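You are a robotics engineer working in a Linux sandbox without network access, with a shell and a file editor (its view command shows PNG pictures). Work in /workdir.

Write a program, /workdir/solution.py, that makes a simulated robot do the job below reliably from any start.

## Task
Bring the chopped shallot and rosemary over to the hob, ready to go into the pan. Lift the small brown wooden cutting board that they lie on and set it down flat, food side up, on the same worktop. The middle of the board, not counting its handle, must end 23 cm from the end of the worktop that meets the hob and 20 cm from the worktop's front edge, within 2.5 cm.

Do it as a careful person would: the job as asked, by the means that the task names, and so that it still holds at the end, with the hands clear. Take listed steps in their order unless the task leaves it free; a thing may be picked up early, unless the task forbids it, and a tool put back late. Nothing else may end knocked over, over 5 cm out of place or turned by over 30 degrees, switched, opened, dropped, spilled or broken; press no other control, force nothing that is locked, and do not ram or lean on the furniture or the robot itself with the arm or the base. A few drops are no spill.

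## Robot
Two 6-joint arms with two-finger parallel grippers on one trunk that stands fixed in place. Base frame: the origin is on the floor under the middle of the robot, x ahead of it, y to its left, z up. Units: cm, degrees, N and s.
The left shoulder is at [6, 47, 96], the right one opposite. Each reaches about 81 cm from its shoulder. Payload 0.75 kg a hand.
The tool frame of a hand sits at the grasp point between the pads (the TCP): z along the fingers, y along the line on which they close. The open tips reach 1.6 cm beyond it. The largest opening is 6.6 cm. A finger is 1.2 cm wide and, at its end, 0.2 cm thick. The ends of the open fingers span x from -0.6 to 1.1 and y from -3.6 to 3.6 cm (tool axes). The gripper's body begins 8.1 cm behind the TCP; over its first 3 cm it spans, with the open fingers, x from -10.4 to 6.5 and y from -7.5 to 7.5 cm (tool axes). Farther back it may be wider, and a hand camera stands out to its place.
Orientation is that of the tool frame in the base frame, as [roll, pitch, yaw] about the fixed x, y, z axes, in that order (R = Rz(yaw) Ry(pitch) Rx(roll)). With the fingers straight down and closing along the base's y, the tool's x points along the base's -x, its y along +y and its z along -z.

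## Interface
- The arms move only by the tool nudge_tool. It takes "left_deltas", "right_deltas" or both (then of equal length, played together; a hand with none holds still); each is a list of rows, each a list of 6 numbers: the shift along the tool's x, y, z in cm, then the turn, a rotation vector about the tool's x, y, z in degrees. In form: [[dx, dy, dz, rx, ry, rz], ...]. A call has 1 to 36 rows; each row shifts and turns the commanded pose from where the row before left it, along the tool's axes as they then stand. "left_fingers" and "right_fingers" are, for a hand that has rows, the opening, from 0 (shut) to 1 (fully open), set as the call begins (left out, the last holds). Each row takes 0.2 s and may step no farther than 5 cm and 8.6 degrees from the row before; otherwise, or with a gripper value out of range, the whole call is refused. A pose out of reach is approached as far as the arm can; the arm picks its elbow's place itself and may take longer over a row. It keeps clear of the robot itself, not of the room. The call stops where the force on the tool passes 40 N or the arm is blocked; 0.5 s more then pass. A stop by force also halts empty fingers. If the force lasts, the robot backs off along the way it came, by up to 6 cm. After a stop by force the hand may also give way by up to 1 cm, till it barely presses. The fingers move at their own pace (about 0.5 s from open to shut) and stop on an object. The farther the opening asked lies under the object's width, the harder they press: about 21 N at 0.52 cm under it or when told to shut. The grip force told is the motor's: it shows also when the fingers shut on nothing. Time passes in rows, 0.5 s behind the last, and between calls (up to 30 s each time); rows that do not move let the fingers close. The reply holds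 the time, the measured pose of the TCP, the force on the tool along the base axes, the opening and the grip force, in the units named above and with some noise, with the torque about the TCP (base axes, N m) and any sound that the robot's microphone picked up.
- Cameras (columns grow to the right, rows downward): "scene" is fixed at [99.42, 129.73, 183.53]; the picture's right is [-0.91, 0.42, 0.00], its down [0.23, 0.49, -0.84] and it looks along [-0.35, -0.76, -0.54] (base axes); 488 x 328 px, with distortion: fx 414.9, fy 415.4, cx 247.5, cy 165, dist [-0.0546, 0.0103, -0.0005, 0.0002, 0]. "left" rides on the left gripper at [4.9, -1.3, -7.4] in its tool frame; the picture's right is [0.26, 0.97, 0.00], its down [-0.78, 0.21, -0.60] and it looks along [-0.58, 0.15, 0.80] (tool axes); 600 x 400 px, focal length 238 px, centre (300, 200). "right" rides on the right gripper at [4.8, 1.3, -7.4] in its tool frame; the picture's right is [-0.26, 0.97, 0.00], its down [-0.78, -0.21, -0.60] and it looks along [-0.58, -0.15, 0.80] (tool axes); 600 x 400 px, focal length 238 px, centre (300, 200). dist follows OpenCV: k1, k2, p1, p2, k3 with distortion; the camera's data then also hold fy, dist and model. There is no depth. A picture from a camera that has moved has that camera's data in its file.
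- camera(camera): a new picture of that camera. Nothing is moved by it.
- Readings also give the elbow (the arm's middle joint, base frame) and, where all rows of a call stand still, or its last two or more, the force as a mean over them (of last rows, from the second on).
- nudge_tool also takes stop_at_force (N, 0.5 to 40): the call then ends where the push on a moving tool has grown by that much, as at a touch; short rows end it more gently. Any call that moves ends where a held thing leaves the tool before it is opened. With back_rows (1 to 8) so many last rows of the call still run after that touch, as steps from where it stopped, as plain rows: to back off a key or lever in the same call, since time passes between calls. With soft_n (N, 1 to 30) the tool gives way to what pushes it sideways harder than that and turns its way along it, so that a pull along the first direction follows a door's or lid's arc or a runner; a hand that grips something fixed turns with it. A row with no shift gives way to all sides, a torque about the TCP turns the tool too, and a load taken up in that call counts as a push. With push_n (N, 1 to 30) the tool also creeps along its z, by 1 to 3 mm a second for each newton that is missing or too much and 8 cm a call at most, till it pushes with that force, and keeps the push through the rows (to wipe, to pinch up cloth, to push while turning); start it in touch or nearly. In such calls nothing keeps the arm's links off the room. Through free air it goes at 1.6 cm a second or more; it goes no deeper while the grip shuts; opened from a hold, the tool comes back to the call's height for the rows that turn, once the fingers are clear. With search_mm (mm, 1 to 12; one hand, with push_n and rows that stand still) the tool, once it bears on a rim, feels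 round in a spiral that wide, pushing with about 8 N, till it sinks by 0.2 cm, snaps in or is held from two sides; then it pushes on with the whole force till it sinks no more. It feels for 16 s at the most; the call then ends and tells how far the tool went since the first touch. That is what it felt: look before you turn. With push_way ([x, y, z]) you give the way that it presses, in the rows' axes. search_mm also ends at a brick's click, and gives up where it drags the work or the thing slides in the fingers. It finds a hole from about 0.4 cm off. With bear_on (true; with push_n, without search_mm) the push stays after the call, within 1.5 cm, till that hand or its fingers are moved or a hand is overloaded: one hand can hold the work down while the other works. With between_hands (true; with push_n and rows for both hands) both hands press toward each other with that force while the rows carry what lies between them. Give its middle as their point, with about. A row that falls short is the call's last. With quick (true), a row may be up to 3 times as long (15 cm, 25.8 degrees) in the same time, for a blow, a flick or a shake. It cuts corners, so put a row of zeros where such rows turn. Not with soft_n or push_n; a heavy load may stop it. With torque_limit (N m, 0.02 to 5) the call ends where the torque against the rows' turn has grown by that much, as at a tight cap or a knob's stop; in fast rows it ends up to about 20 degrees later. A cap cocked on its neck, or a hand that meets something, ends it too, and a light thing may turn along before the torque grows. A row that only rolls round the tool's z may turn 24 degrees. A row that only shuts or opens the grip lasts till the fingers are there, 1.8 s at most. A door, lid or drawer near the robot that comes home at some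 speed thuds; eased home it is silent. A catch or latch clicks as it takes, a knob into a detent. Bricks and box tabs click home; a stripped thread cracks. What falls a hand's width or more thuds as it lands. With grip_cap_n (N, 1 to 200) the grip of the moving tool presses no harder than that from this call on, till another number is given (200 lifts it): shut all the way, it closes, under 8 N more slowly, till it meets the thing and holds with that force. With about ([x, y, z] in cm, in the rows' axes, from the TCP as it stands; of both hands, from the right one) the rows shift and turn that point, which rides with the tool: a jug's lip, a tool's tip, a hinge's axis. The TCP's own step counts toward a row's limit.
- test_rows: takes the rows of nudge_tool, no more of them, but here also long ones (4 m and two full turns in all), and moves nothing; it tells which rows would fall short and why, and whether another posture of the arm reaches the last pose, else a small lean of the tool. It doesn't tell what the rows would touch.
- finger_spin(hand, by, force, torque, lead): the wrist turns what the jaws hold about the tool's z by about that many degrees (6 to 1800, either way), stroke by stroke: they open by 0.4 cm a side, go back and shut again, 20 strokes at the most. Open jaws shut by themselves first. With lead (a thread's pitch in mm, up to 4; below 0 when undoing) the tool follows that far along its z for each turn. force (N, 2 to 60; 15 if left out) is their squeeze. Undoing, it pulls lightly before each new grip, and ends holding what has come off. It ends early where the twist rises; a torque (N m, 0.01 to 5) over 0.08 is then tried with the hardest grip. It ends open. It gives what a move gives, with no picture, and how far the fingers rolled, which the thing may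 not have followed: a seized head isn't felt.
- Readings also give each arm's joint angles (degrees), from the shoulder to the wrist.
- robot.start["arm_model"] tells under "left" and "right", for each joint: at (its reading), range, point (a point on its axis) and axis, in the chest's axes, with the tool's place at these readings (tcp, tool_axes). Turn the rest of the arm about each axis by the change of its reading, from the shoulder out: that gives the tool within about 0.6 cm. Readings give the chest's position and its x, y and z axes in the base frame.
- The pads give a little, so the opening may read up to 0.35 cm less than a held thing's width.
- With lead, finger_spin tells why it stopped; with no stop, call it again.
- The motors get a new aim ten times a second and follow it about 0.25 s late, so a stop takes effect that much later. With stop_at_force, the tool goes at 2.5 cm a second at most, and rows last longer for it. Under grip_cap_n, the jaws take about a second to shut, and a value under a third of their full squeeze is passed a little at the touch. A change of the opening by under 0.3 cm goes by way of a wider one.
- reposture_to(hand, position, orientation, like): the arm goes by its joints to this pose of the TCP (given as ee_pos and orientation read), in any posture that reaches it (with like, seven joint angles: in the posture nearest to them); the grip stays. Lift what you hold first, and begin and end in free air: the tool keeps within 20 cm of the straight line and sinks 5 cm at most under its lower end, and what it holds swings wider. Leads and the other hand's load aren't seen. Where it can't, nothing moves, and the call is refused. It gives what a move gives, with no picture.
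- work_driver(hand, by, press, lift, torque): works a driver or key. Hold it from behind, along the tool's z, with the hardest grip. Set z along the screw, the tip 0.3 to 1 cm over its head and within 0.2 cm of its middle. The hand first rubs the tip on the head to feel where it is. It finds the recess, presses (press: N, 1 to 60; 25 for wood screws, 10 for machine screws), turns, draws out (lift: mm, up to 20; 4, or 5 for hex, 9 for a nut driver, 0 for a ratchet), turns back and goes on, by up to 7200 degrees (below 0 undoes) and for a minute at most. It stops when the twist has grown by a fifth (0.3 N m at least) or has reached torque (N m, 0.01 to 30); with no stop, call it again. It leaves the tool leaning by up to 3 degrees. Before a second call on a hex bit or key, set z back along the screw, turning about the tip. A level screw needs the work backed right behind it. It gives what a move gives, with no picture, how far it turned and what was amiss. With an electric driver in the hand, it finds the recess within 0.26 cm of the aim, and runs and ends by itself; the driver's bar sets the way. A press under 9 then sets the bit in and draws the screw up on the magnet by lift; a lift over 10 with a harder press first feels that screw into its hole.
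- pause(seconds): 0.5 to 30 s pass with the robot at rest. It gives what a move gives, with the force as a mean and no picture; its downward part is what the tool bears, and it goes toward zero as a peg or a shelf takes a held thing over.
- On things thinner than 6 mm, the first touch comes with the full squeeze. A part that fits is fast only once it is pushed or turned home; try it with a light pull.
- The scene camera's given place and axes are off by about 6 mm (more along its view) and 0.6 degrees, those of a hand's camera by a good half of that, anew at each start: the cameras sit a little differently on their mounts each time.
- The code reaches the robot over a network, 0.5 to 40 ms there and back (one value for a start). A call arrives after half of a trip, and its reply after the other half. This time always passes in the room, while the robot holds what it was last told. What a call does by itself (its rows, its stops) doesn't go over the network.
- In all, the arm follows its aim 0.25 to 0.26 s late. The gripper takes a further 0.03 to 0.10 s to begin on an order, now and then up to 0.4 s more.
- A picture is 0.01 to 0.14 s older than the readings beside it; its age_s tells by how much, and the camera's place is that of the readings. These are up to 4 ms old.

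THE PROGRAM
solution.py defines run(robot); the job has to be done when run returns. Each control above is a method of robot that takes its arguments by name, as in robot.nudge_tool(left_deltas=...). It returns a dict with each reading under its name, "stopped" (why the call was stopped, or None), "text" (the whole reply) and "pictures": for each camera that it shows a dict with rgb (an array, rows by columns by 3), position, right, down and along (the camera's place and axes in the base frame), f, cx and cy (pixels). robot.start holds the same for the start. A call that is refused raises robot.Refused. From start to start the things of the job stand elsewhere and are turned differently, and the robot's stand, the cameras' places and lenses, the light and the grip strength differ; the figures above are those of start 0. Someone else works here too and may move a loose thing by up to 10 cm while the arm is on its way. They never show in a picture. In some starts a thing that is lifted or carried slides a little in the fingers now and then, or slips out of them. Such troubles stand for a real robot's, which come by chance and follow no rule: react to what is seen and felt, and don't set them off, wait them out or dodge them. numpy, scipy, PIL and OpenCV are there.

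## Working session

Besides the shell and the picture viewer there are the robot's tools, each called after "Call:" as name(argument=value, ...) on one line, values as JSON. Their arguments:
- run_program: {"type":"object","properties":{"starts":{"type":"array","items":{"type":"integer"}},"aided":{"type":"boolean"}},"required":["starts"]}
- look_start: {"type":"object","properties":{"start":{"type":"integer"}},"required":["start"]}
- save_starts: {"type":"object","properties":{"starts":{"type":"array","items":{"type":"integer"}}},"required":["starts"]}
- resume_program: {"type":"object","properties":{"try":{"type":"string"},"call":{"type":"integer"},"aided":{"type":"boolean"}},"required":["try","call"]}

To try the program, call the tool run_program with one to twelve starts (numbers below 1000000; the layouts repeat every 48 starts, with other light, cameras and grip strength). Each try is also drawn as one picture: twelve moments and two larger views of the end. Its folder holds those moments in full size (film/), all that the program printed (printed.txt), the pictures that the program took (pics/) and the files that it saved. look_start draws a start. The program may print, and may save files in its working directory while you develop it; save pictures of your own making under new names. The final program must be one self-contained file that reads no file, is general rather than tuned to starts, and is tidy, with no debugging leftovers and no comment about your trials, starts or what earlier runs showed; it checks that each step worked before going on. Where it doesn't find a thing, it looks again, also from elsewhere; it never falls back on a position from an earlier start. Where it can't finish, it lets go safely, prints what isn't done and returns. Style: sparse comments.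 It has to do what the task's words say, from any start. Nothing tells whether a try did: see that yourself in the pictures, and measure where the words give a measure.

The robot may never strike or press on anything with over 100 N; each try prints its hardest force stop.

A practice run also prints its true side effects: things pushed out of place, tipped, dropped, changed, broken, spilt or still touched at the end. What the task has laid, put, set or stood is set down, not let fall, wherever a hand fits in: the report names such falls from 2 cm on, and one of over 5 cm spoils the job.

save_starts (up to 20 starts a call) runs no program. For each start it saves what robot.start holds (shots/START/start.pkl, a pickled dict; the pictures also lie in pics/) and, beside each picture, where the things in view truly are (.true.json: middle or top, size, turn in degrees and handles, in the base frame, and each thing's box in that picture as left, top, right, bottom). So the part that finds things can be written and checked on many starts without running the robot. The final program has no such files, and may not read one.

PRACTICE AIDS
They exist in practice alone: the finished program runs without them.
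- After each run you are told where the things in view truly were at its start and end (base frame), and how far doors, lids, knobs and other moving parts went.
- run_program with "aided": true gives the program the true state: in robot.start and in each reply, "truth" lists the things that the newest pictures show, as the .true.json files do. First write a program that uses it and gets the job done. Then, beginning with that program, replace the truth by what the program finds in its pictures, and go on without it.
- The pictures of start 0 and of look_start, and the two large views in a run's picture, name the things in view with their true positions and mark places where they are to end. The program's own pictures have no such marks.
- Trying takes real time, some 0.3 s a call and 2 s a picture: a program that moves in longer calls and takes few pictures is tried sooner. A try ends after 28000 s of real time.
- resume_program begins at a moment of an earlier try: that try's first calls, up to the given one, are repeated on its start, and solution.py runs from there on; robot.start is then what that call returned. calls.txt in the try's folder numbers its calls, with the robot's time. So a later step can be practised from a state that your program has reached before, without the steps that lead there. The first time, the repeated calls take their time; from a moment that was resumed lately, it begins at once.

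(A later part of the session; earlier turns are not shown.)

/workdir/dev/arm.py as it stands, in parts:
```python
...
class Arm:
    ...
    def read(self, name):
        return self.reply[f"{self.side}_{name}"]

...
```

```bash
cd /workdir/dev; cat b.sh; wc -l vis.py main.py; cat vis.py
```

```text
cd /workdir; cat dev/vis.py dev/main.py > dev/sol.py; if [ "$1" = final ]; then cp dev/sol.py solution.py; else cat dev/sol.py dev/dbg.py > solution.py; fi; python -m py_compile solution.py
  387 vis.py
  434 main.py
  821 total
from collections import namedtuple
from contextlib import suppress
from itertools import product

import cv2
import numpy as np
from numpy.linalg import inv as inverse, norm
from scipy import ndimage
from scipy.spatial.transform import Rotation

# Board frame: origin on the top face in the middle of the blade, x away from the handle.
THICKNESS = 1.7
FAR_END, SHOULDER, NECK, HANDLE_END = 14.0, -12.7, -14.9, -25.0
HALF_WIDTH, HALF_HANDLE = 10.0, 2.2
HALF_OUTLINE = [(HANDLE_END, -HALF_HANDLE), (NECK, -HALF_HANDLE),
                (SHOULDER, -HALF_WIDTH), (FAR_END, -HALF_WIDTH)]
OUTLINE = np.array(HALF_OUTLINE + [(x, -y) for x, y in HALF_OUTLINE[::-1]])
CORNERS = np.column_stack([OUTLINE, np.zeros(len(OUTLINE))])
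RESTING = (3, 3, 1.5, 0.5, 0.5, 5)

# Worktop frame: origin where the front edge meets the hob, x inward, y away from the hob.
WORKTOP, SLAB, SEAM = 91.4, 2.3, 0.4
BOARD_TOP = WORKTOP + THICKNESS
GOAL = np.array([20.0, 23.0, THICKNESS])
GOOD_MISS, ALLOWED_MISS = 1.7, 2.2

# Tool frame: the outline of one open finger as the hand's camera sees it.
FINGER = np.array([(-2.5, 4.0, -4.55), (-0.25, 3.36, 1.64), (0.8, 3.38, 1.65), (1.48, 5.77, -2.55)])
FINGERTIPS = np.array([0.8, 0.0, 1.65])
CAMERA_CHIN = np.array([(1.65, -1.5, -0.6), (1.65, 1.5, -0.6)])
WRIST = np.array([0.0, 0.0, -20.0])

SHOULDER_AND_ELBOW = [1, 3]
STIFFNESS = 2.4  # N m for a degree
ARM_LENGTH, STRETCHED = 60.6, 42.0  # from shoulder to wrist

# The fingertips grip the handle's sides at the neck. As the hand flattens to a hold's slope, the
# handle's end comes up under the palm, which then keeps the board level. A weak grip cannot bear
# that by friction, so its fingertips go lower (height over the underside) and hook under the blade.
Hold = namedtuple("Hold", "slope height")
PINCH, HOOK = Hold(13.5, -0.1), Hold(25.0, -1.3)
GRIP_AT, GRASP_SLOPE, CARRY_HEIGHT, HOOK_ROOM = -15.3, 36.0, 2.9, 1.0
LEAST_SQUEEZE, FIRM_SQUEEZE = 20.3, 23.0
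CREEP = 0.7  # how far gripping and touching down nudge the board forward
UP = np.array([0.0, 0.0, 1.0])


class Trouble(Exception):
    pass


def pose(position=(0, 0, 0), roll=0.0, pitch=0.0, yaw=0.0):
    result = np.eye(4)
    result[:3, :3] = Rotation.from_euler("xyz", [roll, pitch, yaw], degrees=True).as_matrix()
    result[:3, 3] = position
    return result


def angles(frame):
    return Rotation.from_matrix(frame[:3, :3]).as_euler("xyz", degrees=True)


def apply(frame, points):
    return np.asarray(points, float) @ frame[:3, :3].T + frame[:3, 3]


def unit(vectors):
    return vectors / np.maximum(norm(vectors, axis=-1, keepdims=True), 1e-9)


def ramp(values, low, high):
    return np.clip((values - low) / (high - low), 0, 1)


def rotation_by(turn):
    return Rotation.from_rotvec(turn, degrees=True).as_matrix()


def turned(frame, rotation, about=None):
    about = frame[:3, 3] if about is None else about
    result = pose(about + rotation @ (frame[:3, 3] - about))
    result[:3, :3] = rotation @ frame[:3, :3]
    return result


def levelling(frame):
    """The rotation that makes this frame level."""
    return pose(yaw=angles(frame)[2])[:3, :3] @ frame[:3, :3].T


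def turn_between(start, end):
    return Rotation.from_matrix(start[:3, :3].T @ end[:3, :3]).as_rotvec(degrees=True)


def distance(start, end):
    return norm(end[:3, 3] - start[:3, 3])


def blend(start, end, part):
    result = pose(start[:3, 3] + part * (end[:3, 3] - start[:3, 3]))
    result[:3, :3] = start[:3, :3] @ rotation_by(part * turn_between(start, end))
    return result


def hand(position, slope):
    """The hand pointing along x and slope degrees down, with its fingers closing level."""
    return pose(position, pitch=90 + slope)


def at_neck(slope, height=0.0, back=0.0):
    """The hand in the board's frame, with the fingertips that far over the board's underside."""
    return hand((GRIP_AT - back, 0, height - THICKNESS), slope)


class View:
    """A white-balanced picture with the geometry of its camera."""

    def __init__(self, name, picture):
        self.name = name
        self.pose = pose(picture["position"])
        axes = np.column_stack([picture["right"], picture["down"], picture["along"]])
        self.pose[:3, :3] = Rotation.from_matrix(axes).as_matrix()
        self.focal = np.array([picture["f"], picture.get("fy", picture["f"])])
        self.centre = np.array([picture["cx"], picture["cy"]]) - 0.5
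        self.dist = picture.get("dist", np.zeros(5))
        rgb = np.asarray(picture["rgb"], np.float32)
        self.clear = np.ones(rgb.shape[:2], np.float32)
        if name != "scene":
            self.mask_fingers()
        self.rgb = rgb / self.colour_cast(rgb)
        red, green, blue = np.moveaxis(cv2.GaussianBlur(self.rgb, (0, 0), 0.7), 2, 0)
        level = (red + green + blue) / 3 + 10
        self.warmth = red - blue
        hue = (green - blue) / np.maximum(self.warmth, 8)
        self.wood = ramp(self.warmth / level, 0.1, 0.42) * ramp(hue, 0.1, 0.36) * ramp(hue, 0.85, 0.6)
        self.purple = ramp((np.minimum(red, blue) - green) / level, 0.02, 0.12) * ramp(level, 50, 80)
        self.pale = (level - 10) * ramp(self.warmth / level, 0.45, 0.15)

    def mask_fingers(self):
        fingers = [[(0, 132), (230, 122), (232, 160), (100, 400), (0, 400)],
                   [(358, 190), (376, 158), (600, 265), (600, 400), (388, 400)]]
        cv2.fillPoly(self.clear, [np.array(finger) for finger in fingers], 0)
        if self.name == "right":
            self.clear = self.clear[:, ::-1].copy()

    def mask_board(self, board):
        for depth in (0, THICKNESS):
            outline = self.project(apply(board, CORNERS - depth * UP)).astype(np.int32)
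            cv2.fillPoly(self.clear, [outline], 0)
            cv2.polylines(self.clear, [outline], True, 0, 7)

    def colour_cast(self, rgb):
        pixels = cv2.blur(rgb, (5, 5))[self.clear > 0][::7]
        level = pixels.mean(axis=1, keepdims=True)
        tints = (pixels / np.maximum(level, 1))[(level[:, 0] > 40) & (level[:, 0] < 220)]
        cast = np.ones(3, np.float32)
        for reach in (0.16, 0.1):
            near = np.abs(tints - cast).max(axis=1) < reach
            if near.sum() > 200:
                cast = np.median(tints[near], axis=0)
        return cast

    def project(self, points):
        local = apply(inverse(self.pose), points)
        depth = np.maximum(local[..., 2], 0.5)
        x, y = np.clip(local[..., 0] / depth, -2, 2), np.clip(local[..., 1] / depth, -2, 2)
        k1, k2, p1, p2, k3 = self.dist
        r2 = x * x + y * y
        gain = 1 + r2 * (k1 + r2 * (k2 + r2 * k3))
        bent = np.stack([x * gain + 2 * p1 * x * y + p2 * (r2 + 2 * x * x),
                         y * gain + p1 * (r2 + 2 * y * y) + 2 * p2 * x * y], axis=-1)
        return bent * self.focal + self.centre

    @staticmethod
    def sample(image, pixels):
        return ndimage.map_coordinates(image, [pixels[..., 1], pixels[..., 0]], order=1, mode="constant")

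    def plan(self, image, xs, ys, height):
        """The image as seen from above on a level plane, indexed [x, y]."""
        x, y = np.meshgrid(xs, ys, indexing="ij")
        return self.sample(image, self.project(np.stack([x, y, np.full_like(x, height)], axis=-1)))


def outline_pieces():
    """Short straight pieces of the top face's rim, as points, with their outward normals."""
    points, normals = [], []
    for start, end in zip(CORNERS, np.roll(CORNERS, -1, axis=0)):
        length, way = norm(end - start), unit(end - start)
        count = max(2, round((length - 2) / 1.6))
        for steps in np.linspace(1, length - 1, 6 * count).reshape(count, 6):
            points.append(start + steps[:, None] * way)
            normals.append(np.cross(way, UP))
    return np.array(points), np.array(normals)


RIM, RIM_NORMALS = outline_pieces()


def falls(view, image, pixels, across, offsets):
    """How much the image falls across each piece of a line, at each offset from it."""
    grid = pixels[:, :, None] + offsets[:, None] * across[:, None, None]
    profile = view.sample(image, grid).mean(axis=1)
    seen = ndimage.minimum_filter1d(view.sample(view.clear, grid).min(axis=1), 9, axis=1) > 0.99
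    return -7 * ndimage.gaussian_filter1d(profile, 1.6, axis=1, order=1, mode="nearest") * seen, seen


def match_rim(view, board, reach):
    """Looks for the board's rim within reach (pixels) of where this pose puts it."""
    eye = apply(inverse(board), view.pose[:3, 3])
    side_shows = np.sum((eye - RIM[:, 0]) * RIM_NORMALS, axis=1) > 0
    upper = RIM - 0.1 * UP
    outer = upper - (THICKNESS - 0.2) * side_shows[:, None, None] * UP
    top, edge = view.project(apply(board, upper)), view.project(apply(board, outer))
    along = unit(edge[:, -1] - edge[:, 0])
    across = np.column_stack([-along[:, 1], along[:, 0]])
    offsets = np.arange(-reach - 2, reach + 2.1, 0.5)
    wood, seen = falls(view, view.wood, edge, across, offsets)
    warmth = sum(falls(view, view.warmth, line, across, offsets)[0] for line in (top, edge)) / 2
    typical = max(np.percentile(view.sample(view.warmth, view.project(apply(board, 0.7 * RIM))), 75), 15)
    strength = np.tanh(0.7 * wood) + 0.6 * np.tanh(0.7 * warmth / typical)
    best = np.argmax((strength * np.exp(-0.3 * (offsets / reach) ** 2))[:, 1:-1], axis=1) + 1
    before, peak, after = (strength[np.arange(len(best)), best + k] for k in (-1, 0, 1))
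    shift = offsets[best] + np.clip(0.25 * (after - before) / np.maximum(2 * peak - before - after, 1e-6), -0.5, 0.5)
    face = view.project(apply(board, CORNERS)).astype(np.float32)
    middle = edge.mean(axis=1)
    hidden = side_shows & np.array([cv2.pointPolygonTest(face, tuple(p), True) > 1 for p in middle])
    visible = seen[:, len(offsets) // 2] & ~hidden
    weight = ramp(peak, 0.15, 0.7) * visible
    return outer.mean(axis=1), middle + shift[:, None] * across, across, weight, shift, visible


def fit_board(view, guess, slack, reaches=(8, 5, 3, 2, 2)):
    """Fits the board's pose to its rim. Slack: cm at the neck, then degrees. Gives (pose, share that fits)."""
    slack = np.asarray(slack, float)
    to_neck, from_neck = guess @ pose((NECK, 0, 0)), pose((-NECK, 0, 0))

    def moved(change):
        return to_neck @ pose(change[:3], *change[3:]) @ from_neck

    change = np.zeros(6)
    for reach in reaches:
        points, found, across, weight, _, _ = match_rim(view, moved(change), reach)

        def misses(change):
            return np.sum((view.project(apply(moved(change), points)) - found) * across, axis=1)

        change = robust_fit(misses, change, weight, slack, reach)
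    _, _, _, weight, shift, visible = match_rim(view, moved(change), 3)
    share = np.sum(weight * np.exp(-0.5 * (shift / 1.2) ** 2)) / max(visible.sum(), 0.5 * len(RIM))
    return moved(change), share


def robust_fit(misses, change, weight, slack, reach):
    for scale in reach * np.array([1.0, 0.6, 0.4, 0.3, 0.3]):
        miss = misses(change)
        slopes = np.column_stack([(misses(change + step) - miss) / 0.01 for step in 0.01 * np.eye(len(change))])
        weighted = slopes.T * weight / (1 + (miss / scale) ** 2) ** 1.5 / (0.3 * reach) ** 2
        change = change - np.linalg.solve(weighted @ slopes + np.diag(slack ** -2.0),
                                          weighted @ miss + change / slack ** 2)
    return change


def spot_board(view):
    """Searches the worktop's level for the board's shape with shallot on it."""
    cell, half = 0.7, 42
    xs, ys = np.arange(-15, 125, cell), np.arange(-100, 100, cell)
    clear = view.plan(view.clear, xs, ys, BOARD_TOP)
    purple = view.plan(view.purple, xs, ys, BOARD_TOP) * clear
    wood = (np.maximum(view.plan(view.wood, xs, ys, BOARD_TOP), purple) - 0.4) * clear
    candidates = []
    for yaw in range(-180, 180, 4):
        corners = OUTLINE @ pose(yaw=yaw)[:2, :2].T / cell + half
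        inside = np.zeros((2 * half + 1, 2 * half + 1), np.float32)
        cv2.fillPoly(inside, [np.round(corners[:, ::-1] * 16).astype(np.int32)], 1, shift=4)
        around = cv2.dilate(inside, np.ones((9, 9))) - inside
        shape = cv2.filter2D(wood, -1, inside / inside.sum() - around / around.sum())
        score = shape * ramp(cv2.filter2D(purple, -1, inside / inside.sum()), 0.005, 0.04)
        i, j = np.unravel_index(np.argmax(score), score.shape)
        candidates.append((score[i, j], xs[i], ys[j], yaw))
    leaders = sorted(max(candidates[first:first + 3]) for first in range(0, len(candidates), 3))[-4:]
    fits = [fit_board(view, pose((x, y, BOARD_TOP), yaw=yaw + flip) @ pose((shift, 0, 0)), RESTING)
            for score, x, y, yaw in leaders if score > 0.1 for flip in (0, 180) for shift in (-3, 0, 3)]
    return max(fits, key=lambda fit: fit[1], default=(None, 0.0))


def fit_from_hand(view, guess):
    """The board as a hand camera sees it, whose true aim is some degrees off the stated one."""
    inner = np.concatenate([RIM[:, 2] - gap * RIM_NORMALS for gap in (0.4, 1.3)])
    outer = np.concatenate([RIM[:, 2] + gap * RIM_NORMALS - 0.8 * UP for gap in (0.8, 2.0)])
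    points = np.concatenate([inner, outer])
    signs = np.repeat([1.0, -1.0], len(inner))
    wood = cv2.GaussianBlur((np.maximum(view.wood, view.purple) - 0.5) * view.clear, (0, 0), 1.5)
    seen = inverse(view.pose) @ guess
    local = apply(seen, points)
    spread = np.array([1.5, 1.5, 1.5, 4.5, 4.5, 4.5])
    random = np.random.default_rng(0)
    best = (guess, 0.0)
    for _ in range(3):
        changes = random.normal(size=(1500, 6)) * spread
        for _ in range(8):
            turns = Rotation.from_euler("xyz", changes[:, 3:], degrees=True).as_matrix()
            pixels = view.project(apply(view.pose, local @ turns.transpose(0, 2, 1) + changes[:, None, :3]))
            score = view.sample(wood, pixels) @ signs - 0.3 * np.sum((changes / spread) ** 2, axis=1)
            elite = changes[np.argsort(-score)[:40]]
            changes = random.multivariate_normal(elite[:15].mean(axis=0), np.cov(elite.T), 400)
        rough = view.pose @ pose(elite[0, :3], *elite[0, 3:]) @ seen
        best = max(best, fit_board(view, rough, (2, 2, 2, 5, 5, 5), reaches=(12, 8, 5, 3, 3, 2)), key=lambda fit: fit[1])
        if best[1] > 0.75:
            break
    return best


def track(view, board):
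    """Refines the board's pose from close by. No share if it has been shifted along its handle."""
    fits = [fit_board(view, board @ pose((shift, 0, 0)), (0.6, 0.6, 0.6, 1, 1, 1), reaches=(14, 9, 6, 4, 3, 3))
            for shift in (0, -2, 2, -4, 4, -6, 6, -8, 8)]
    seen, share = fits[0]
    is_shifted = any(better > share + 0.08 and distance(seen, other) > 1.2 for other, better in fits)
    return seen, 0.0 if is_shifted else share


def stone_map(view, worktop):
    """How nearly each pixel is as pale as the stone well inside the worktop."""
    pixels = view.project(apply(worktop, np.mgrid[3:36, 2:60, 0:1].reshape(3, -1).T))
    levels = view.sample(view.pale, pixels)[view.sample(view.clear - view.wood, pixels) > 0.8]
    return ramp(view.pale / (np.median(levels) + 1 if len(levels) else np.inf), 0.35, 0.85)


def find_border(view, stone, guess, reach, length):
    """Finds where pale stone begins along a frame's x, on a line along its y. Gives (frame, contrast)."""
    offsets, along = np.arange(-reach - 4, reach + 12, 0.2), np.linspace(-length / 2, length / 2, 50)
    grid = np.stack([*np.meshgrid(offsets, along, indexing="ij"), np.zeros((len(offsets), len(along)))], axis=-1)
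    places = np.flatnonzero(np.abs(offsets) < reach)
    best = (guess, 0.0)
    for turn in np.arange(-12, 12.1, 0.5):
        pixels = view.project(apply(guess @ pose(yaw=turn), grid))
        seen = view.sample(view.clear, pixels) > 0.99
        total, count = np.cumsum(view.sample(stone, pixels) * seen, axis=0), np.cumsum(seen, axis=0)

        def band(low, high):
            return (total[places + high] - total[places + low]) / np.maximum(count[places + high] - count[places + low], 1)

        usable = seen[places - 5] & seen[places + 10]
        rises = np.array([band(0, 4) - band(-4, 0), band(0, 50) - band(-15, 0)])
        rises = (rises * usable).sum(axis=2) / np.maximum(usable.sum(axis=1), 0.4 * len(along))
        contrast = np.sqrt(np.maximum(rises, 0).prod(axis=0))
        if contrast.max() > best[1]:
            best = (guess @ pose(yaw=turn) @ pose((offsets[places[np.argmax(contrast)]] + 0.1, 0, 0)), contrast.max())
    return best


def find_front(view, worktop, reach, length):
    """Moves the worktop's frame onto the front edge; seen from the front, that is the slab's lower edge."""
    drop = SLAB if apply(inverse(worktop), view.pose[:3, 3])[0] < 0 else 0.0
    middle = pose((0, length / 2, -drop))
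    border, contrast = find_border(view, stone_map(view, worktop), worktop @ middle, reach, length)
    return border @ inverse(middle), contrast


def find_corner(view, worktop, reach, length):
    """Moves the worktop's frame to where its front edge meets the dark hob. Gives (frame, contrast)."""
    for within in (reach, 3):
        worktop, front_contrast = find_front(view, worktop, min(within, 9), length)
        middle = worktop @ pose((1 + length / 3, 0, 0), yaw=90)
        end, end_contrast = find_border(view, stone_map(view, worktop), middle, within, length / 1.5)
        end = inverse(worktop) @ end
        worktop = worktop @ pose((0, end[:3, 3] @ end[:3, 0] / end[1, 0] - SEAM, 0))
    return worktop, min(front_contrast, end_contrast)


def find_mount_shift(view, tool):
    """How far the camera sits off its stated place, judged by the open fingers. Gives (shift, contrast)."""
    points, outward = [], []
    for side in (-1, 1):
        corners = apply(tool, FINGER * [1, side, 1])
        for start, end, count in zip(corners, corners[1:], (14, 5, 14)):
            along = side * unit(view.project(end) - view.project(start))
            points += list(np.linspace(start, end, count + 2)[1:-1])
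            outward += [(2 * along[1], -2 * along[0])] * count
    light = cv2.GaussianBlur(np.log(view.rgb.max(axis=2) + 15), (0, 0), 1.0)
    shift = np.zeros(3)
    for step in (0.12, 0.015):
        shifts = shift + step * np.mgrid[-9:10, -9:10, -9:10].reshape(3, -1).T
        pixels = view.project(points - (shifts @ tool[:3, :3].T)[:, None])
        contrast = np.tanh(2 * (view.sample(light, pixels + outward) - view.sample(light, pixels - outward))).mean(axis=1)
        shift = shifts[np.argmax(contrast)]
    return shift, contrast.max()
```

```bash
cd /workdir/dev; cat main.py
```

```text
class Arm:
    """One arm. Its pose and its targets are those of the fingertips' lower corners."""

    def __init__(self, robot, side):
        self.robot, self.side = robot, side
        self.take_readings(robot.start)
        self.command = self.reading
        self.mount = self.stated_mount = inverse(self.reading) @ View(side, robot.start["pictures"][side]).pose
        self.mount_contrast = 0.5
        self.skew = np.eye(3)
        self.shoulder = np.add(robot.start["chest position"], robot.start["arm_model"][side]["point"][1])

    def take_readings(self, reply):
        self.reading = pose(reply[f"{self.side}_ee_pos"], *reply[f"{self.side}_orientation"])
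        self.elbow = np.array(reply[f"{self.side}_elbow"])
        self.gap, self.squeeze = reply[f"{self.side}_finger_gap"], reply[f"{self.side}_finger_force"]
        self.force = np.array(reply[f"{self.side}_contact_force"])

    @property
    def pose(self):
        return turned(self.reading @ pose(FINGERTIPS), self.skew)

    @property
    def lever(self):
        return norm(self.wrist(self.pose)[:2])

    def as_read(self, target):
        return turned(target, self.skew.T) @ pose(-FINGERTIPS)

    def wrist(self, target):
        """From the shoulder to the wrist."""
        return apply(self.as_read(target), WRIST) - self.shoulder

    def span(self, board):
        """How far the arm is stretched to grip the board there."""
        return norm(self.wrist(board @ at_neck(GRASP_SLOPE)))

    def sinking(self, target):
        """By how many degrees shoulder and elbow sink on the way to the target."""
        wrists = np.array([self.wrist(self.pose), self.wrist(target)])
        bends = np.arccos(np.minimum(norm(wrists, axis=1) / ARM_LENGTH, 1))
        return np.degrees([-np.arcsin(unit(wrists)[:, 2]) - bends, 2 * bends]) @ (-1, 1)

    def within_reach(self, target):
        for _ in range(40):
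            if norm(self.wrist(target)) > 56:
                target = pose(-unit(self.wrist(target) * [1, 1, 0])) @ target
        return target

    def nudge(self, rows, **options):
        reply = self.robot.nudge_tool(**{f"{self.side}_deltas": np.asarray(rows).tolist()}, **options)
        self.take_readings(reply)
        if reply["stopped"]:
            self.command = self.reading
            raise Trouble(f"the {self.side} arm was stopped ({reply['stopped']})")

    def drive(self, aims, step, turn):
        rows, ahead = [], self.command
        for start, aim in zip([self.command, *aims], aims):
            count = 1 + int(max(distance(start, aim) / step, norm(turn_between(start, aim)) / turn))
            for part in np.arange(1, count + 1) / count:
                behind, ahead = ahead, blend(start, aim, part)
                rows.append(([*(inverse(behind) @ ahead)[:3, 3], *turn_between(behind, ahead)], ahead))
        for first in range(0, len(rows), 36):
            deltas, poses = zip(*rows[first:first + 36])
            self.nudge(deltas)
            self.command = poses[-1]
        if distance(self.reading, self.command) > 8 or norm(turn_between(self.reading, self.command)) > 15:
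            self.command = self.reading
            raise Trouble(f"the {self.side} arm did not get where it was sent")

    def travel(self, *targets):
        self.drive([self.as_read(target) for target in targets], step=3.0, turn=5.0)

    def steer(self, target, load=0.0, step=0.5):
        """A short move that allows for the soft joints' lag. Load: the share of the board that the hand bears."""
        command = self.preloaded(target, load)
        aim = turned(self.as_read(target), command[:3, :3] @ self.reading[:3, :3].T)
        self.drive([command, pose((command - self.reading)[:3, 3]) @ aim], step, turn=1.5)

    def preloaded(self, target, load):
        """The command that takes up the friction of shoulder and elbow (N m) ahead of a move to the target."""
        wrist = apply(self.reading, WRIST)
        axis = unit(np.cross(UP, wrist - self.shoulder))
        torques = np.cross(wrist - [self.shoulder, self.elbow], self.force) @ axis / 100
        to_rise = np.array([(0.095 + 0.06 * load) * self.lever, 2.0 + 1.5 * load])
        to_sink = np.array([-1.7 + 1.8 * load, -1.7 + 1.4 * load])
        needed = to_rise + ramp(self.sinking(target), -0.4, 0.4) * (to_sink - to_rise)
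        shoulder_turn, elbow_turn = (torques - needed) / STIFFNESS
        command = turned(self.command, rotation_by(elbow_turn * axis), about=self.elbow)
        return turned(command, rotation_by(shoulder_turn * axis), about=self.shoulder)

    def spared(self, target):
        """A stretched shoulder cannot raise the board: shifts the target outward till the elbow does the work."""
        if norm(self.wrist(target)) > STRETCHED:
            for shift in np.arange(0, 5, 0.1):
                shifted = pose(shift * unit(self.wrist(target) * [1, 1, 0])) @ target
                if self.sinking(shifted)[0] > -0.1:
                    return shifted
        return target

    def touch_down(self, lowest):
        """Sinks in small steps till something bears the hand or the fingertips are that low."""
        for _ in range(12):
            if self.force[2] > 4.5 + 180 / self.lever or self.pose[2, 3] < lowest:
                break
            self.drive([pose(-0.45 * UP) @ self.command], step=0.3, turn=1.0)

    def fingers(self, opening):
        """A stop by force halts the fingers but also eases the hand, so they are told again."""
        for _ in range(3):
            with suppress(Trouble):
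                return self.nudge(np.zeros((5, 6)), **{f"{self.side}_fingers": opening})

    def holds_handle(self):
        return abs(self.gap - 2 * HALF_HANDLE) < 0.5 and self.squeeze > 5

    def go_over(self, target):
        """Travels to a high pose, first rising clear of what lies on the worktop."""
        rise = WORKTOP + 9 - self.pose[2, 3]
        if rise > 0:
            self.travel(self.within_reach(pose(rise * UP) @ self.pose))
        self.travel(self.within_reach(target))

    def park(self):
        rest = hand(self.shoulder + (24, 0, 18), 70)
        if distance(self.pose, rest) > 4:
            self.go_over(rest)

    def look(self):
        view = View(self.side, self.robot.camera(camera=self.side)["pictures"][self.side])
        self.reading = view.pose @ inverse(self.stated_mount)
        view.pose = self.pose @ pose(-FINGERTIPS) @ self.mount
        return view

    def calibrate(self, view):
        tool = self.pose @ pose(-FINGERTIPS)
        shift, contrast = find_mount_shift(view, tool)
        if contrast > self.mount_contrast:
            self.mount, self.mount_contrast = pose(shift) @ self.mount, contrast
            view.pose = tool @ self.mount

    def aim_camera(self, eye, target, sideways):
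        """The hand pose that shows the target in the part of the picture that the fingers leave free."""
        ray = unit(target - eye)
        down = unit(np.cross(ray, sideways))
        camera = turned(pose(eye), np.column_stack([np.cross(down, ray), down, ray]))
        return camera @ pose(roll=-24) @ inverse(self.mount) @ pose(FINGERTIPS)


class Job:
    def __init__(self, robot):
        self.robot = robot
        self.left, self.right = self.arms = Arm(robot, "left"), Arm(robot, "right")
        self.edge = self.worktop = None
        self.squeeze, self.least_squeeze = np.inf, LEAST_SQUEEZE
        self.is_set_down = False

    def scene(self):
        return View("scene", self.robot.camera(camera="scene")["pictures"]["scene"])

    def lookouts(self):
        yield self.scene()
        for arm in self.arms:
            yield arm.look()
        for arm in self.arms:
            arm.park()
        yield self.scene()
        for arm in self.arms:
            for sideways, slope in ((0.45, 60), (0.2, 45), (0.45, 80), (1.0, 65)):
                arm.go_over(hand((28, sideways * arm.shoulder[1], WORKTOP + 20), slope))
                yield arm.look()
            arm.park()

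    def find_board(self):
        for view in self.lookouts():
            board, share = spot_board(view)
            if board is not None and view.name != "scene":
                board, share = fit_from_hand(view, board)
            if share > (0.45 if view.name == "scene" else 0.6):
                return lying(board)
        raise Trouble("the board with the shallot cannot be seen on the worktop")

    def overlook(self, worktop):
        """Looks down with the right hand on the stretch of worktop next to this corner."""
        arm = self.right
        out = (apply(worktop, (-6, GOAL[1], 0)) - arm.shoulder) * [1, 1, 0]
        eye = arm.shoulder + unit(out) * np.clip(norm(out), 16, 28) + 28 * UP
        arm.skew = np.eye(3)
        arm.go_over(arm.aim_camera(eye, apply(worktop, (3, 20, 0)), worktop[:3, 1]))
        return arm.look()

    def find_edge(self, board):
        """A frame on the worktop's front edge, beside the board."""
        for view in self.lookouts():
            edge, contrast = find_front(view, pose((board[0, 3] - 15, board[1, 3] - 45, WORKTOP)), 28, 100)
            if contrast > 0.25:
                return edge @ pose((0, 45, 0))
        raise Trouble("the worktop's front edge cannot be seen")

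    def find_worktop(self):
        """Follows the front edge to the hob. Two looks along one ray cancel the camera's error of aim."""
        for along in (50, 65, 35, 80, 20, 95):
            guess = self.edge @ pose((0, -along, 0))
            view = self.overlook(guess)
            far, contrast = max((find_corner(view, guess @ pose((0, shift, 0)), 14, 36) for shift in (-15, 0, 15)),
                                key=lambda found: found[1])
            if contrast < 0.45:
                continue
            self.right.travel(self.right.within_reach(pose(0.5 * (far - view.pose)[:3, 3]) @ self.right.pose))
            near, contrast = find_corner(self.right.look(), far, 6, 22)
            if contrast > 0.4 and distance(far, near) < 4:
                return turned(pose((2 * near - far)[:3, 3]), self.edge[:3, :3])
        raise Trouble("the worktop's end at the hob cannot be seen")

    def measure_miss(self, board):
        """From the board's middle to the goal, measured in one picture of the board and both edges."""
        for shift in (0, 6, -6):
            view = self.overlook(self.worktop @ pose((0, shift, 0)))
            seen, share = fit_from_hand(view, board)
            view.pose = lying(seen) @ inverse(seen) @ view.pose
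            view.mask_board(lying(seen))
            corner, contrast = find_corner(view, self.worktop, 7, 36)
            if share > 0.55 and contrast > 0.4:
                return self.worktop[:3, :3] @ (GOAL - (inverse(corner) @ lying(seen))[:3, 3])
        raise Trouble("the board's place cannot be measured")

    def other(self, arm):
        return self.right if arm is self.left else self.left

    def plan(self, board, goal, arms):
        """The arm and the resting pose that strain least; if need be, a stop where the other arm takes over."""
        options = []
        for arm, part, turn in product(arms, (1.0, 0.8, 0.6, 0.45, 0.3, 0.2), range(-40, 41, 2)):
            target = pose(blend(board, pose(goal), part)[:3, 3], yaw=angles(self.worktop)[2] + turn)
            first, middle, last = (arm.span(blend(board, target, way)) for way in (0, 0.5, 1))
            if min(middle, last) > 11 and max(first, middle, last) < ARM_LENGTH - 1:
                folding = max(first - STRETCHED - 3.5, 0) * np.clip(first + 1 - min(middle + 0.5, last), 0, 3)
                cost = 3 * strain(first) + 2 * strain(middle) + 2 * strain(last) + 80 * folding
                cost += 0.04 * turn_between(board, target)[2] ** 2 + 2 * max(abs(turn) - 26, 0) ** 2
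                if part < 1:
                    cost += 1000 + 3 * strain(self.other(arm).span(target) + 6)
                options.append((cost, arm, target))
        if not options:
            raise Trouble("the board's handle is out of reach")
        return min(options, key=lambda option: option[0])[1:]

    def close_in(self, arm, board):
        """Comes down behind the neck look by look; the level board tells how the hand truly points."""
        arm.go_over(board @ at_neck(55, 15, 5.5))
        for stand, least_share in ((None, 0.6), (at_neck(45, 8.5, 5), 0.45), (at_neck(GRASP_SLOPE, 4, 3.6), 0.3)):
            if stand is not None:
                arm.travel(board @ stand)
            view = arm.look()
            arm.calibrate(view)
            seen, share = fit_from_hand(view, board) if stand is None else track(view, board)
            if share < least_share:
                raise Trouble("the board is not where it was seen before")
            board = turned(seen, levelling(seen), about=arm.pose[:3, 3])
            arm.skew = levelling(seen) @ arm.skew
        return board

    def grasp(self, arm, board, hold):
        for height, back in ((2.0, 1.8), (1.0, 0.8), (hold.height + 0.45, 0.2), (hold.height, 0.0)):
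            arm.steer(board @ at_neck(GRASP_SLOPE, height, back), step=0.4)
        arm.touch_down(board[2, 3] - THICKNESS + hold.height)
        arm.fingers(0)
        if not arm.holds_handle():
            raise Trouble("the fingers missed the handle")
        self.squeeze = min(self.squeeze, arm.squeeze)

    def best_hold(self, room):
        is_weak = self.squeeze < self.least_squeeze or (self.squeeze < FIRM_SQUEEZE and room > HOOK_ROOM)
        return HOOK if is_weak else PINCH

    def camera_chin(self, arm, board, slope):
        """How far the camera under the hand reaches in over the worktop, and how far below the fingertips."""
        holding = inverse(self.worktop) @ board @ at_neck(slope)
        corners = apply(holding, arm.stated_mount[:3, 3] + CAMERA_CHIN - FINGERTIPS)
        return corners[:, 0].max(), holding[2, 3] - corners[:, 2].min()

    def safe_height(self, arm, board, slope, height):
        inset, depth = self.camera_chin(arm, board, slope)
        return max(height, depth + 0.9) if inset > -1.8 else height

    def carry(self, arm, board, target, hold):
        """Lifts the board and takes it, low and in short legs, to over the target."""
        gauge, slope = TiltGauge(self.scene(), board), hold.slope
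        stops = [pose(np.clip(overhang(board, self.worktop) - 6, 0, 3) * self.worktop[:3, 0]) @ board]
        inset, _ = self.camera_chin(arm, board, slope)
        forward = max(inset + 3, 0) if distance(board, target) > 15 else 0
        for corner in (pose(-forward * self.worktop[:3, 0]) @ stops[0], target):
            start = stops[-1]
            legs = int(np.ceil(distance(start, corner) / 9))
            stops += [blend(start, corner, (leg + 1) / legs) for leg in range(legs)]
        heights = ndimage.maximum_filter1d([self.safe_height(arm, stop, slope, CARRY_HEIGHT) for stop in stops], 3)
        arm.steer(arm.spared(blend(arm.pose, stops[0] @ at_neck(slope, heights[0] + 0.7), 0.6)), load=0.5)
        for stop, height in zip(stops, heights):
            self.hover(arm, gauge, stop @ at_neck(slope, height), hold)

    def hover(self, arm, gauge, target, hold):
        """Moves the held board and trims its tilt till it is level."""
        droop = 0.0
        for _ in range(5):
            arm.steer(arm.spared(target), load=1, step=1.2)
            if not arm.holds_handle():
                raise Trouble("the board slipped out of the fingers")
            expected = arm.pose @ inverse(at_neck(*hold))
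            error = gauge.error(self.scene(), expected)
            droop += error @ expected[:3, 1]
            if droop > 5:
                raise Trouble("the board sags in the fingers")
            arm.skew = rotation_by(np.clip(0.8 * error, -4, 4)) @ arm.skew
            if norm(error[:2]) < 2 and -0.8 < arm.pose[2, 3] - target[2, 3] < 1.0:
                break

    def put_down(self, arm, board, hold):
        """Lowers the far end first, then the neck."""
        for part, load in ((0.2, 0.8), (0.6, 0.5), (1.0, 0.4)):
            slope = hold.slope + part * (GRASP_SLOPE - hold.slope)
            target = board @ at_neck(slope, self.safe_height(arm, board, slope, 1.7 - 1.5 * part))
            if np.sin(np.radians(slope)) > -arm.pose[2, 2]:
                arm.steer(arm.spared(target) if load > 0.5 else target, load)
        lowest = -2.5 if overhang(board, self.worktop) < -1.5 else hold.height
        arm.steer(board @ at_neck(GRASP_SLOPE, PINCH.height), load=0.3)
        arm.touch_down(board[2, 3] - THICKNESS + lowest)

    def put_down_here(self, arm, top, hold):
        for _ in range(3):
            with suppress(Trouble):
                return self.put_down(arm, lying(arm.pose @ inverse(at_neck(*hold)), top), hold)

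    def let_go(self, arm):
        arm.fingers(1)
        backward = -unit(arm.pose[:3, 2] * [1, 1, 0])
        for back, rise in ((1.5, 1.0), (1.5, 3.5)):
            arm.steer(pose(back * backward + rise * UP) @ arm.pose, step=0.8)

    def draw_out(self, arm, board, length):
        """Draws the neck just past the front edge, so that the fingertips can get under the board."""
        legs = int(np.ceil(length / 5))
        for part in np.linspace(0, 1, legs + 1):
            stop = pose(-part * length * self.worktop[:3, 0]) @ board
            arm.steer(stop @ at_neck(GRASP_SLOPE, 0.8), load=0.5)
        arm.steer(stop @ at_neck(GRASP_SLOPE, PINCH.height))

    def relocate(self, board, miss):
        """One grasp: takes the board toward the goal or, with a measured miss, just that much farther."""
        goal, room = apply(self.worktop, GOAL), overhang(board, self.edge)
        arm, _ = self.plan(board, goal, self.arms)
        self.other(arm).park()
        board = self.close_in(arm, board)
        room = np.clip(room, overhang(board, self.worktop) - 3, overhang(board, self.worktop) + 3)
        goal = np.append((goal if miss is None else board[:3, 3] + miss)[:2], board[2, 3])
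        target = self.plan(board, goal, [arm])[1] @ pose((-CREEP, 0, 0))
        hold = self.best_hold(room) if room > HOOK_ROOM else PINCH
        self.is_set_down = False
        try:
            self.grasp(arm, board, hold)
            if hold is self.best_hold(room):
                self.carry(arm, board, target, hold)
                self.put_down(arm, target, hold)
                self.is_set_down = True
            elif room < HOOK_ROOM:
                self.draw_out(arm, board, HOOK_ROOM + 1.5 - room)
        except (Trouble, self.robot.Refused):
            self.least_squeeze += 1.2
            if arm.holds_handle():
                self.put_down_here(arm, board[2, 3], hold)
            raise
        finally:
            self.let_go(arm)
            arm.park()

    def do(self):
        self.edge = self.find_edge(self.find_board())
        self.worktop = self.find_worktop()
        problem = "it could not be lifted"
        for tries_left in range(12, -1, -1):
            board, miss = self.find_board(), None
            try:
                if norm(board[:3, 3] - apply(self.worktop, GOAL)) < 8:
                    miss = self.measure_miss(board)
                    if self.is_set_down and norm(miss) < (GOOD_MISS if tries_left > 7 else ALLOWED_MISS):
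                        return norm(miss)
                    problem = f"the board lies {norm(miss):.1f} cm off its place"
                if tries_left:
                    self.relocate(board, miss)
            except Trouble as trouble:
                problem = str(trouble)
                print(f"Looking again: {problem}.")
        raise Trouble(problem)


def strain(span):
    return (span - np.clip(span, 28, 50)) ** 2 + 8 * max(span - 55, 0) ** 2


def overhang(board, worktop):
    """How far the open fingertips at the neck stay out past the front edge."""
    return -apply(inverse(worktop) @ board, [(NECK, -3.5, 0), (NECK, 3.5, 0)])[:, 0].max()


def lying(board, top=BOARD_TOP):
    """The board laid level, with its neck over the same spot."""
    neck = apply(board, (GRIP_AT, 0, 0))
    return pose((*neck[:2], top), yaw=angles(board)[2]) @ pose((-GRIP_AT, 0, 0))


class TiltGauge:
    """Reads the carried board's tilt from the scene camera, zeroed on the board as it lies."""

    def __init__(self, view, board):
        seen, share = fit_board(view, board, (1.5, 1.5, 1.5, 1.5, 1.5, 4))
        self.usable = share > 0.4
        self.offset = apply(seen, (NECK, 0, 0)) - apply(board, (NECK, 0, 0))
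        self.zero = levelling(seen)

    def error(self, view, expected):
        """The turn from the expected pose to the seen one; none where too little is seen."""
        seen, share = fit_board(view, pose(self.offset) @ expected, (0.8, 0.8, 0.8, 2, 5, 4), reaches=(7, 5, 3, 2, 2))
        if not self.usable or share < 0.45:
            return np.zeros(3)
        return expected[:3, :3] @ turn_between(expected, turned(seen, self.zero))


def run(robot):
    try:
        miss = Job(robot).do()
        print(f"The board lies by the hob, {miss:.1f} cm from the asked place.")
    except (Trouble, robot.Refused) as trouble:
        print(f"Not done: the board is not known to lie at its place by the hob, as {trouble}.")
```

```bash
cd /workdir/dev; sed -i '/^SHOULDER_AND_ELBOW/d' vis.py; sh b.sh; python - <<'E'
import re,ast
src=open('sol.py').read()
t=ast.parse(src)
names=set()
for n in ast.walk(t):
    if isinstance(n,(ast.FunctionDef,ast.ClassDef)): names.add(n.name)
    if isinstance(n,ast.Name) and isinstance(n.ctx,ast.Store): names.add(n.id)
    if isinstance(n,ast.Attribute) and isinstance(n.ctx,ast.Store): names.add(n.attr)
    if isinstance(n,ast.arg): names.add(n.arg)
for n in sorted(names):
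    if len(re.findall(r'\b'+n+r'\b',src))<2: print(n)
E
cat dbg.py; cat sm.py
```

```text
run


# ---- dev logging
import sys as _sys, json as _json
np.set_printoptions(precision=2,suppress=True,linewidth=250)
_f=open('log.txt','w')
def _log(*a): print(*a,file=_f,flush=True)
def _p(T): return f'{T[:3,3].round(1)}{angles(T).round(1)}'
class _R:
    def __init__(s,r): s.r=r;s.start=r.start;s.Refused=r.Refused;s.n=0
    def __getattr__(s,name):
        def call(**k):
            s.n+=1;r=getattr(s.r,name)(**k);fr=_sys._getframe(1);names=[]
            while fr and len(names)<8: names.append(fr.f_code.co_name);fr=fr.f_back
            names=[n for n in names if n not in('nudge','drive','_w','do','run','<module>','_run_code','relocate')][:3]
            side='left' if 'left_deltas' in k else 'right' if 'right_deltas' in k else None
            t=[t for t in r.get('truth',[]) if t['name']=='small cutting board'];tx=''
            if t: t=t[0];tx=f"T{t['centre']} y{t['yaw']} f{t['foot_top_z'][0]-91.4:.1f} t{t['foot_top_z'][1]-93.1:.1f}"
            if side and name=='nudge_tool':
                T=pose(r[side+'_ee_pos'],*r[side+'_orientation'])@pose(FINGERTIPS)@pose(pitch=-90)
                _log(s.n,side[0],'/'.join(names[::-1]),_p(T),'F',np.round(r[side+'_contact_force']).astype(int),'g',r[side+'_finger_gap'],r[side+'_finger_force'],tx,'J',np.round(r[side+'_joint angles']).astype(int),*[f'{q}={r[q]}' for q in r if 'sound' in q or 'heard' in q])
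                if r['stopped'] or 'short' in r['text']: _log('   TEXT',str(r['stopped'])+' '+r['text'][-300:].replace('\n',' | '))
            else: _log(s.n,name,k.get('camera',''))
            return r
        return call
def _wrap(o,n,fmt):
    g=getattr(o,n) if o else globals()[n]
    def _w(*a,**k):
        r=g(*a,**k);_log('  >',n,fmt(r));return r
    setattr(o,n,_w) if o else globals().__setitem__(n,_w)
for _n in('find_board','find_worktop','find_edge','close_in'): _wrap(Job,_n,_p)
_wrap(Job,'measure_miss',str);_wrap(Job,'plan',lambda r:r[0].side+_p(r[1]));_wrap(TiltGauge,'error',str)
_wrap(None,'track',lambda r:'%.2f'%r[1]);_wrap(None,'find_mount_shift',str);_wrap(None,'fit_from_hand',lambda r:_p(r[0])+'%.2f'%r[1])
_fb=fit_board
def fit_board(*a,**k):
    r=_fb(*a,**k)
    if _sys._getframe(1).f_code.co_name not in('<listcomp>','spot_board','fit_from_hand'): _log('  > fit',_p(r[0]),'%.2f'%r[1])
    return r
_run=run
def run(robot): _run(_R(robot))
import glob,re,sys,numpy as np
from common import load
for d in sorted(sum([glob.glob(f'../runs/{a}*') for a in sys.argv[1:]],[]),key=lambda d:int(d.split('start')[1])):
    i=int(d.split('start')[1]);w=load(i%48)[1]['stove-side worktop']['top'];L=open(d+'/log.txt').read().split('\n');out=[];last=None;F=0;fz=0
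    for n,l in enumerate(L):
        m=re.search(r' g (\S+) (\S+) T(\[.*?\]) y(\S+) f(\S+) t(\S+)',l)
        if m:
            last=m;F=max(F,float(m[2]));fz=max(fz,int(re.search(r'F \[(.*?)\]',l)[1].split()[2]))
            if 'grasp/fingers' in l: out.append('|'+l.split()[1].upper())
            if 'hover' in l: out.append(m[5]+'/'+m[6])
            if 'let_go/fingers' in L[n+1]: out.append('rel'+m[6])
        if 'measure_miss' in l and '>' in l: out.append('miss'+str(np.round(np.fromstring(l.split('[')[1].strip(']'),sep=' ')[:2],1)))
    t=''
    if last: c=eval(last[3]);a=np.radians(float(last[4]));t='err(%.1f %.1f)'%(c[0]+5.5*np.cos(a)-w[0]+1,c[1]+5.5*np.sin(a)-w[1]-1)
    print(i,'F%.0f fz%d'%(F,fz),t,*out[:45])
```

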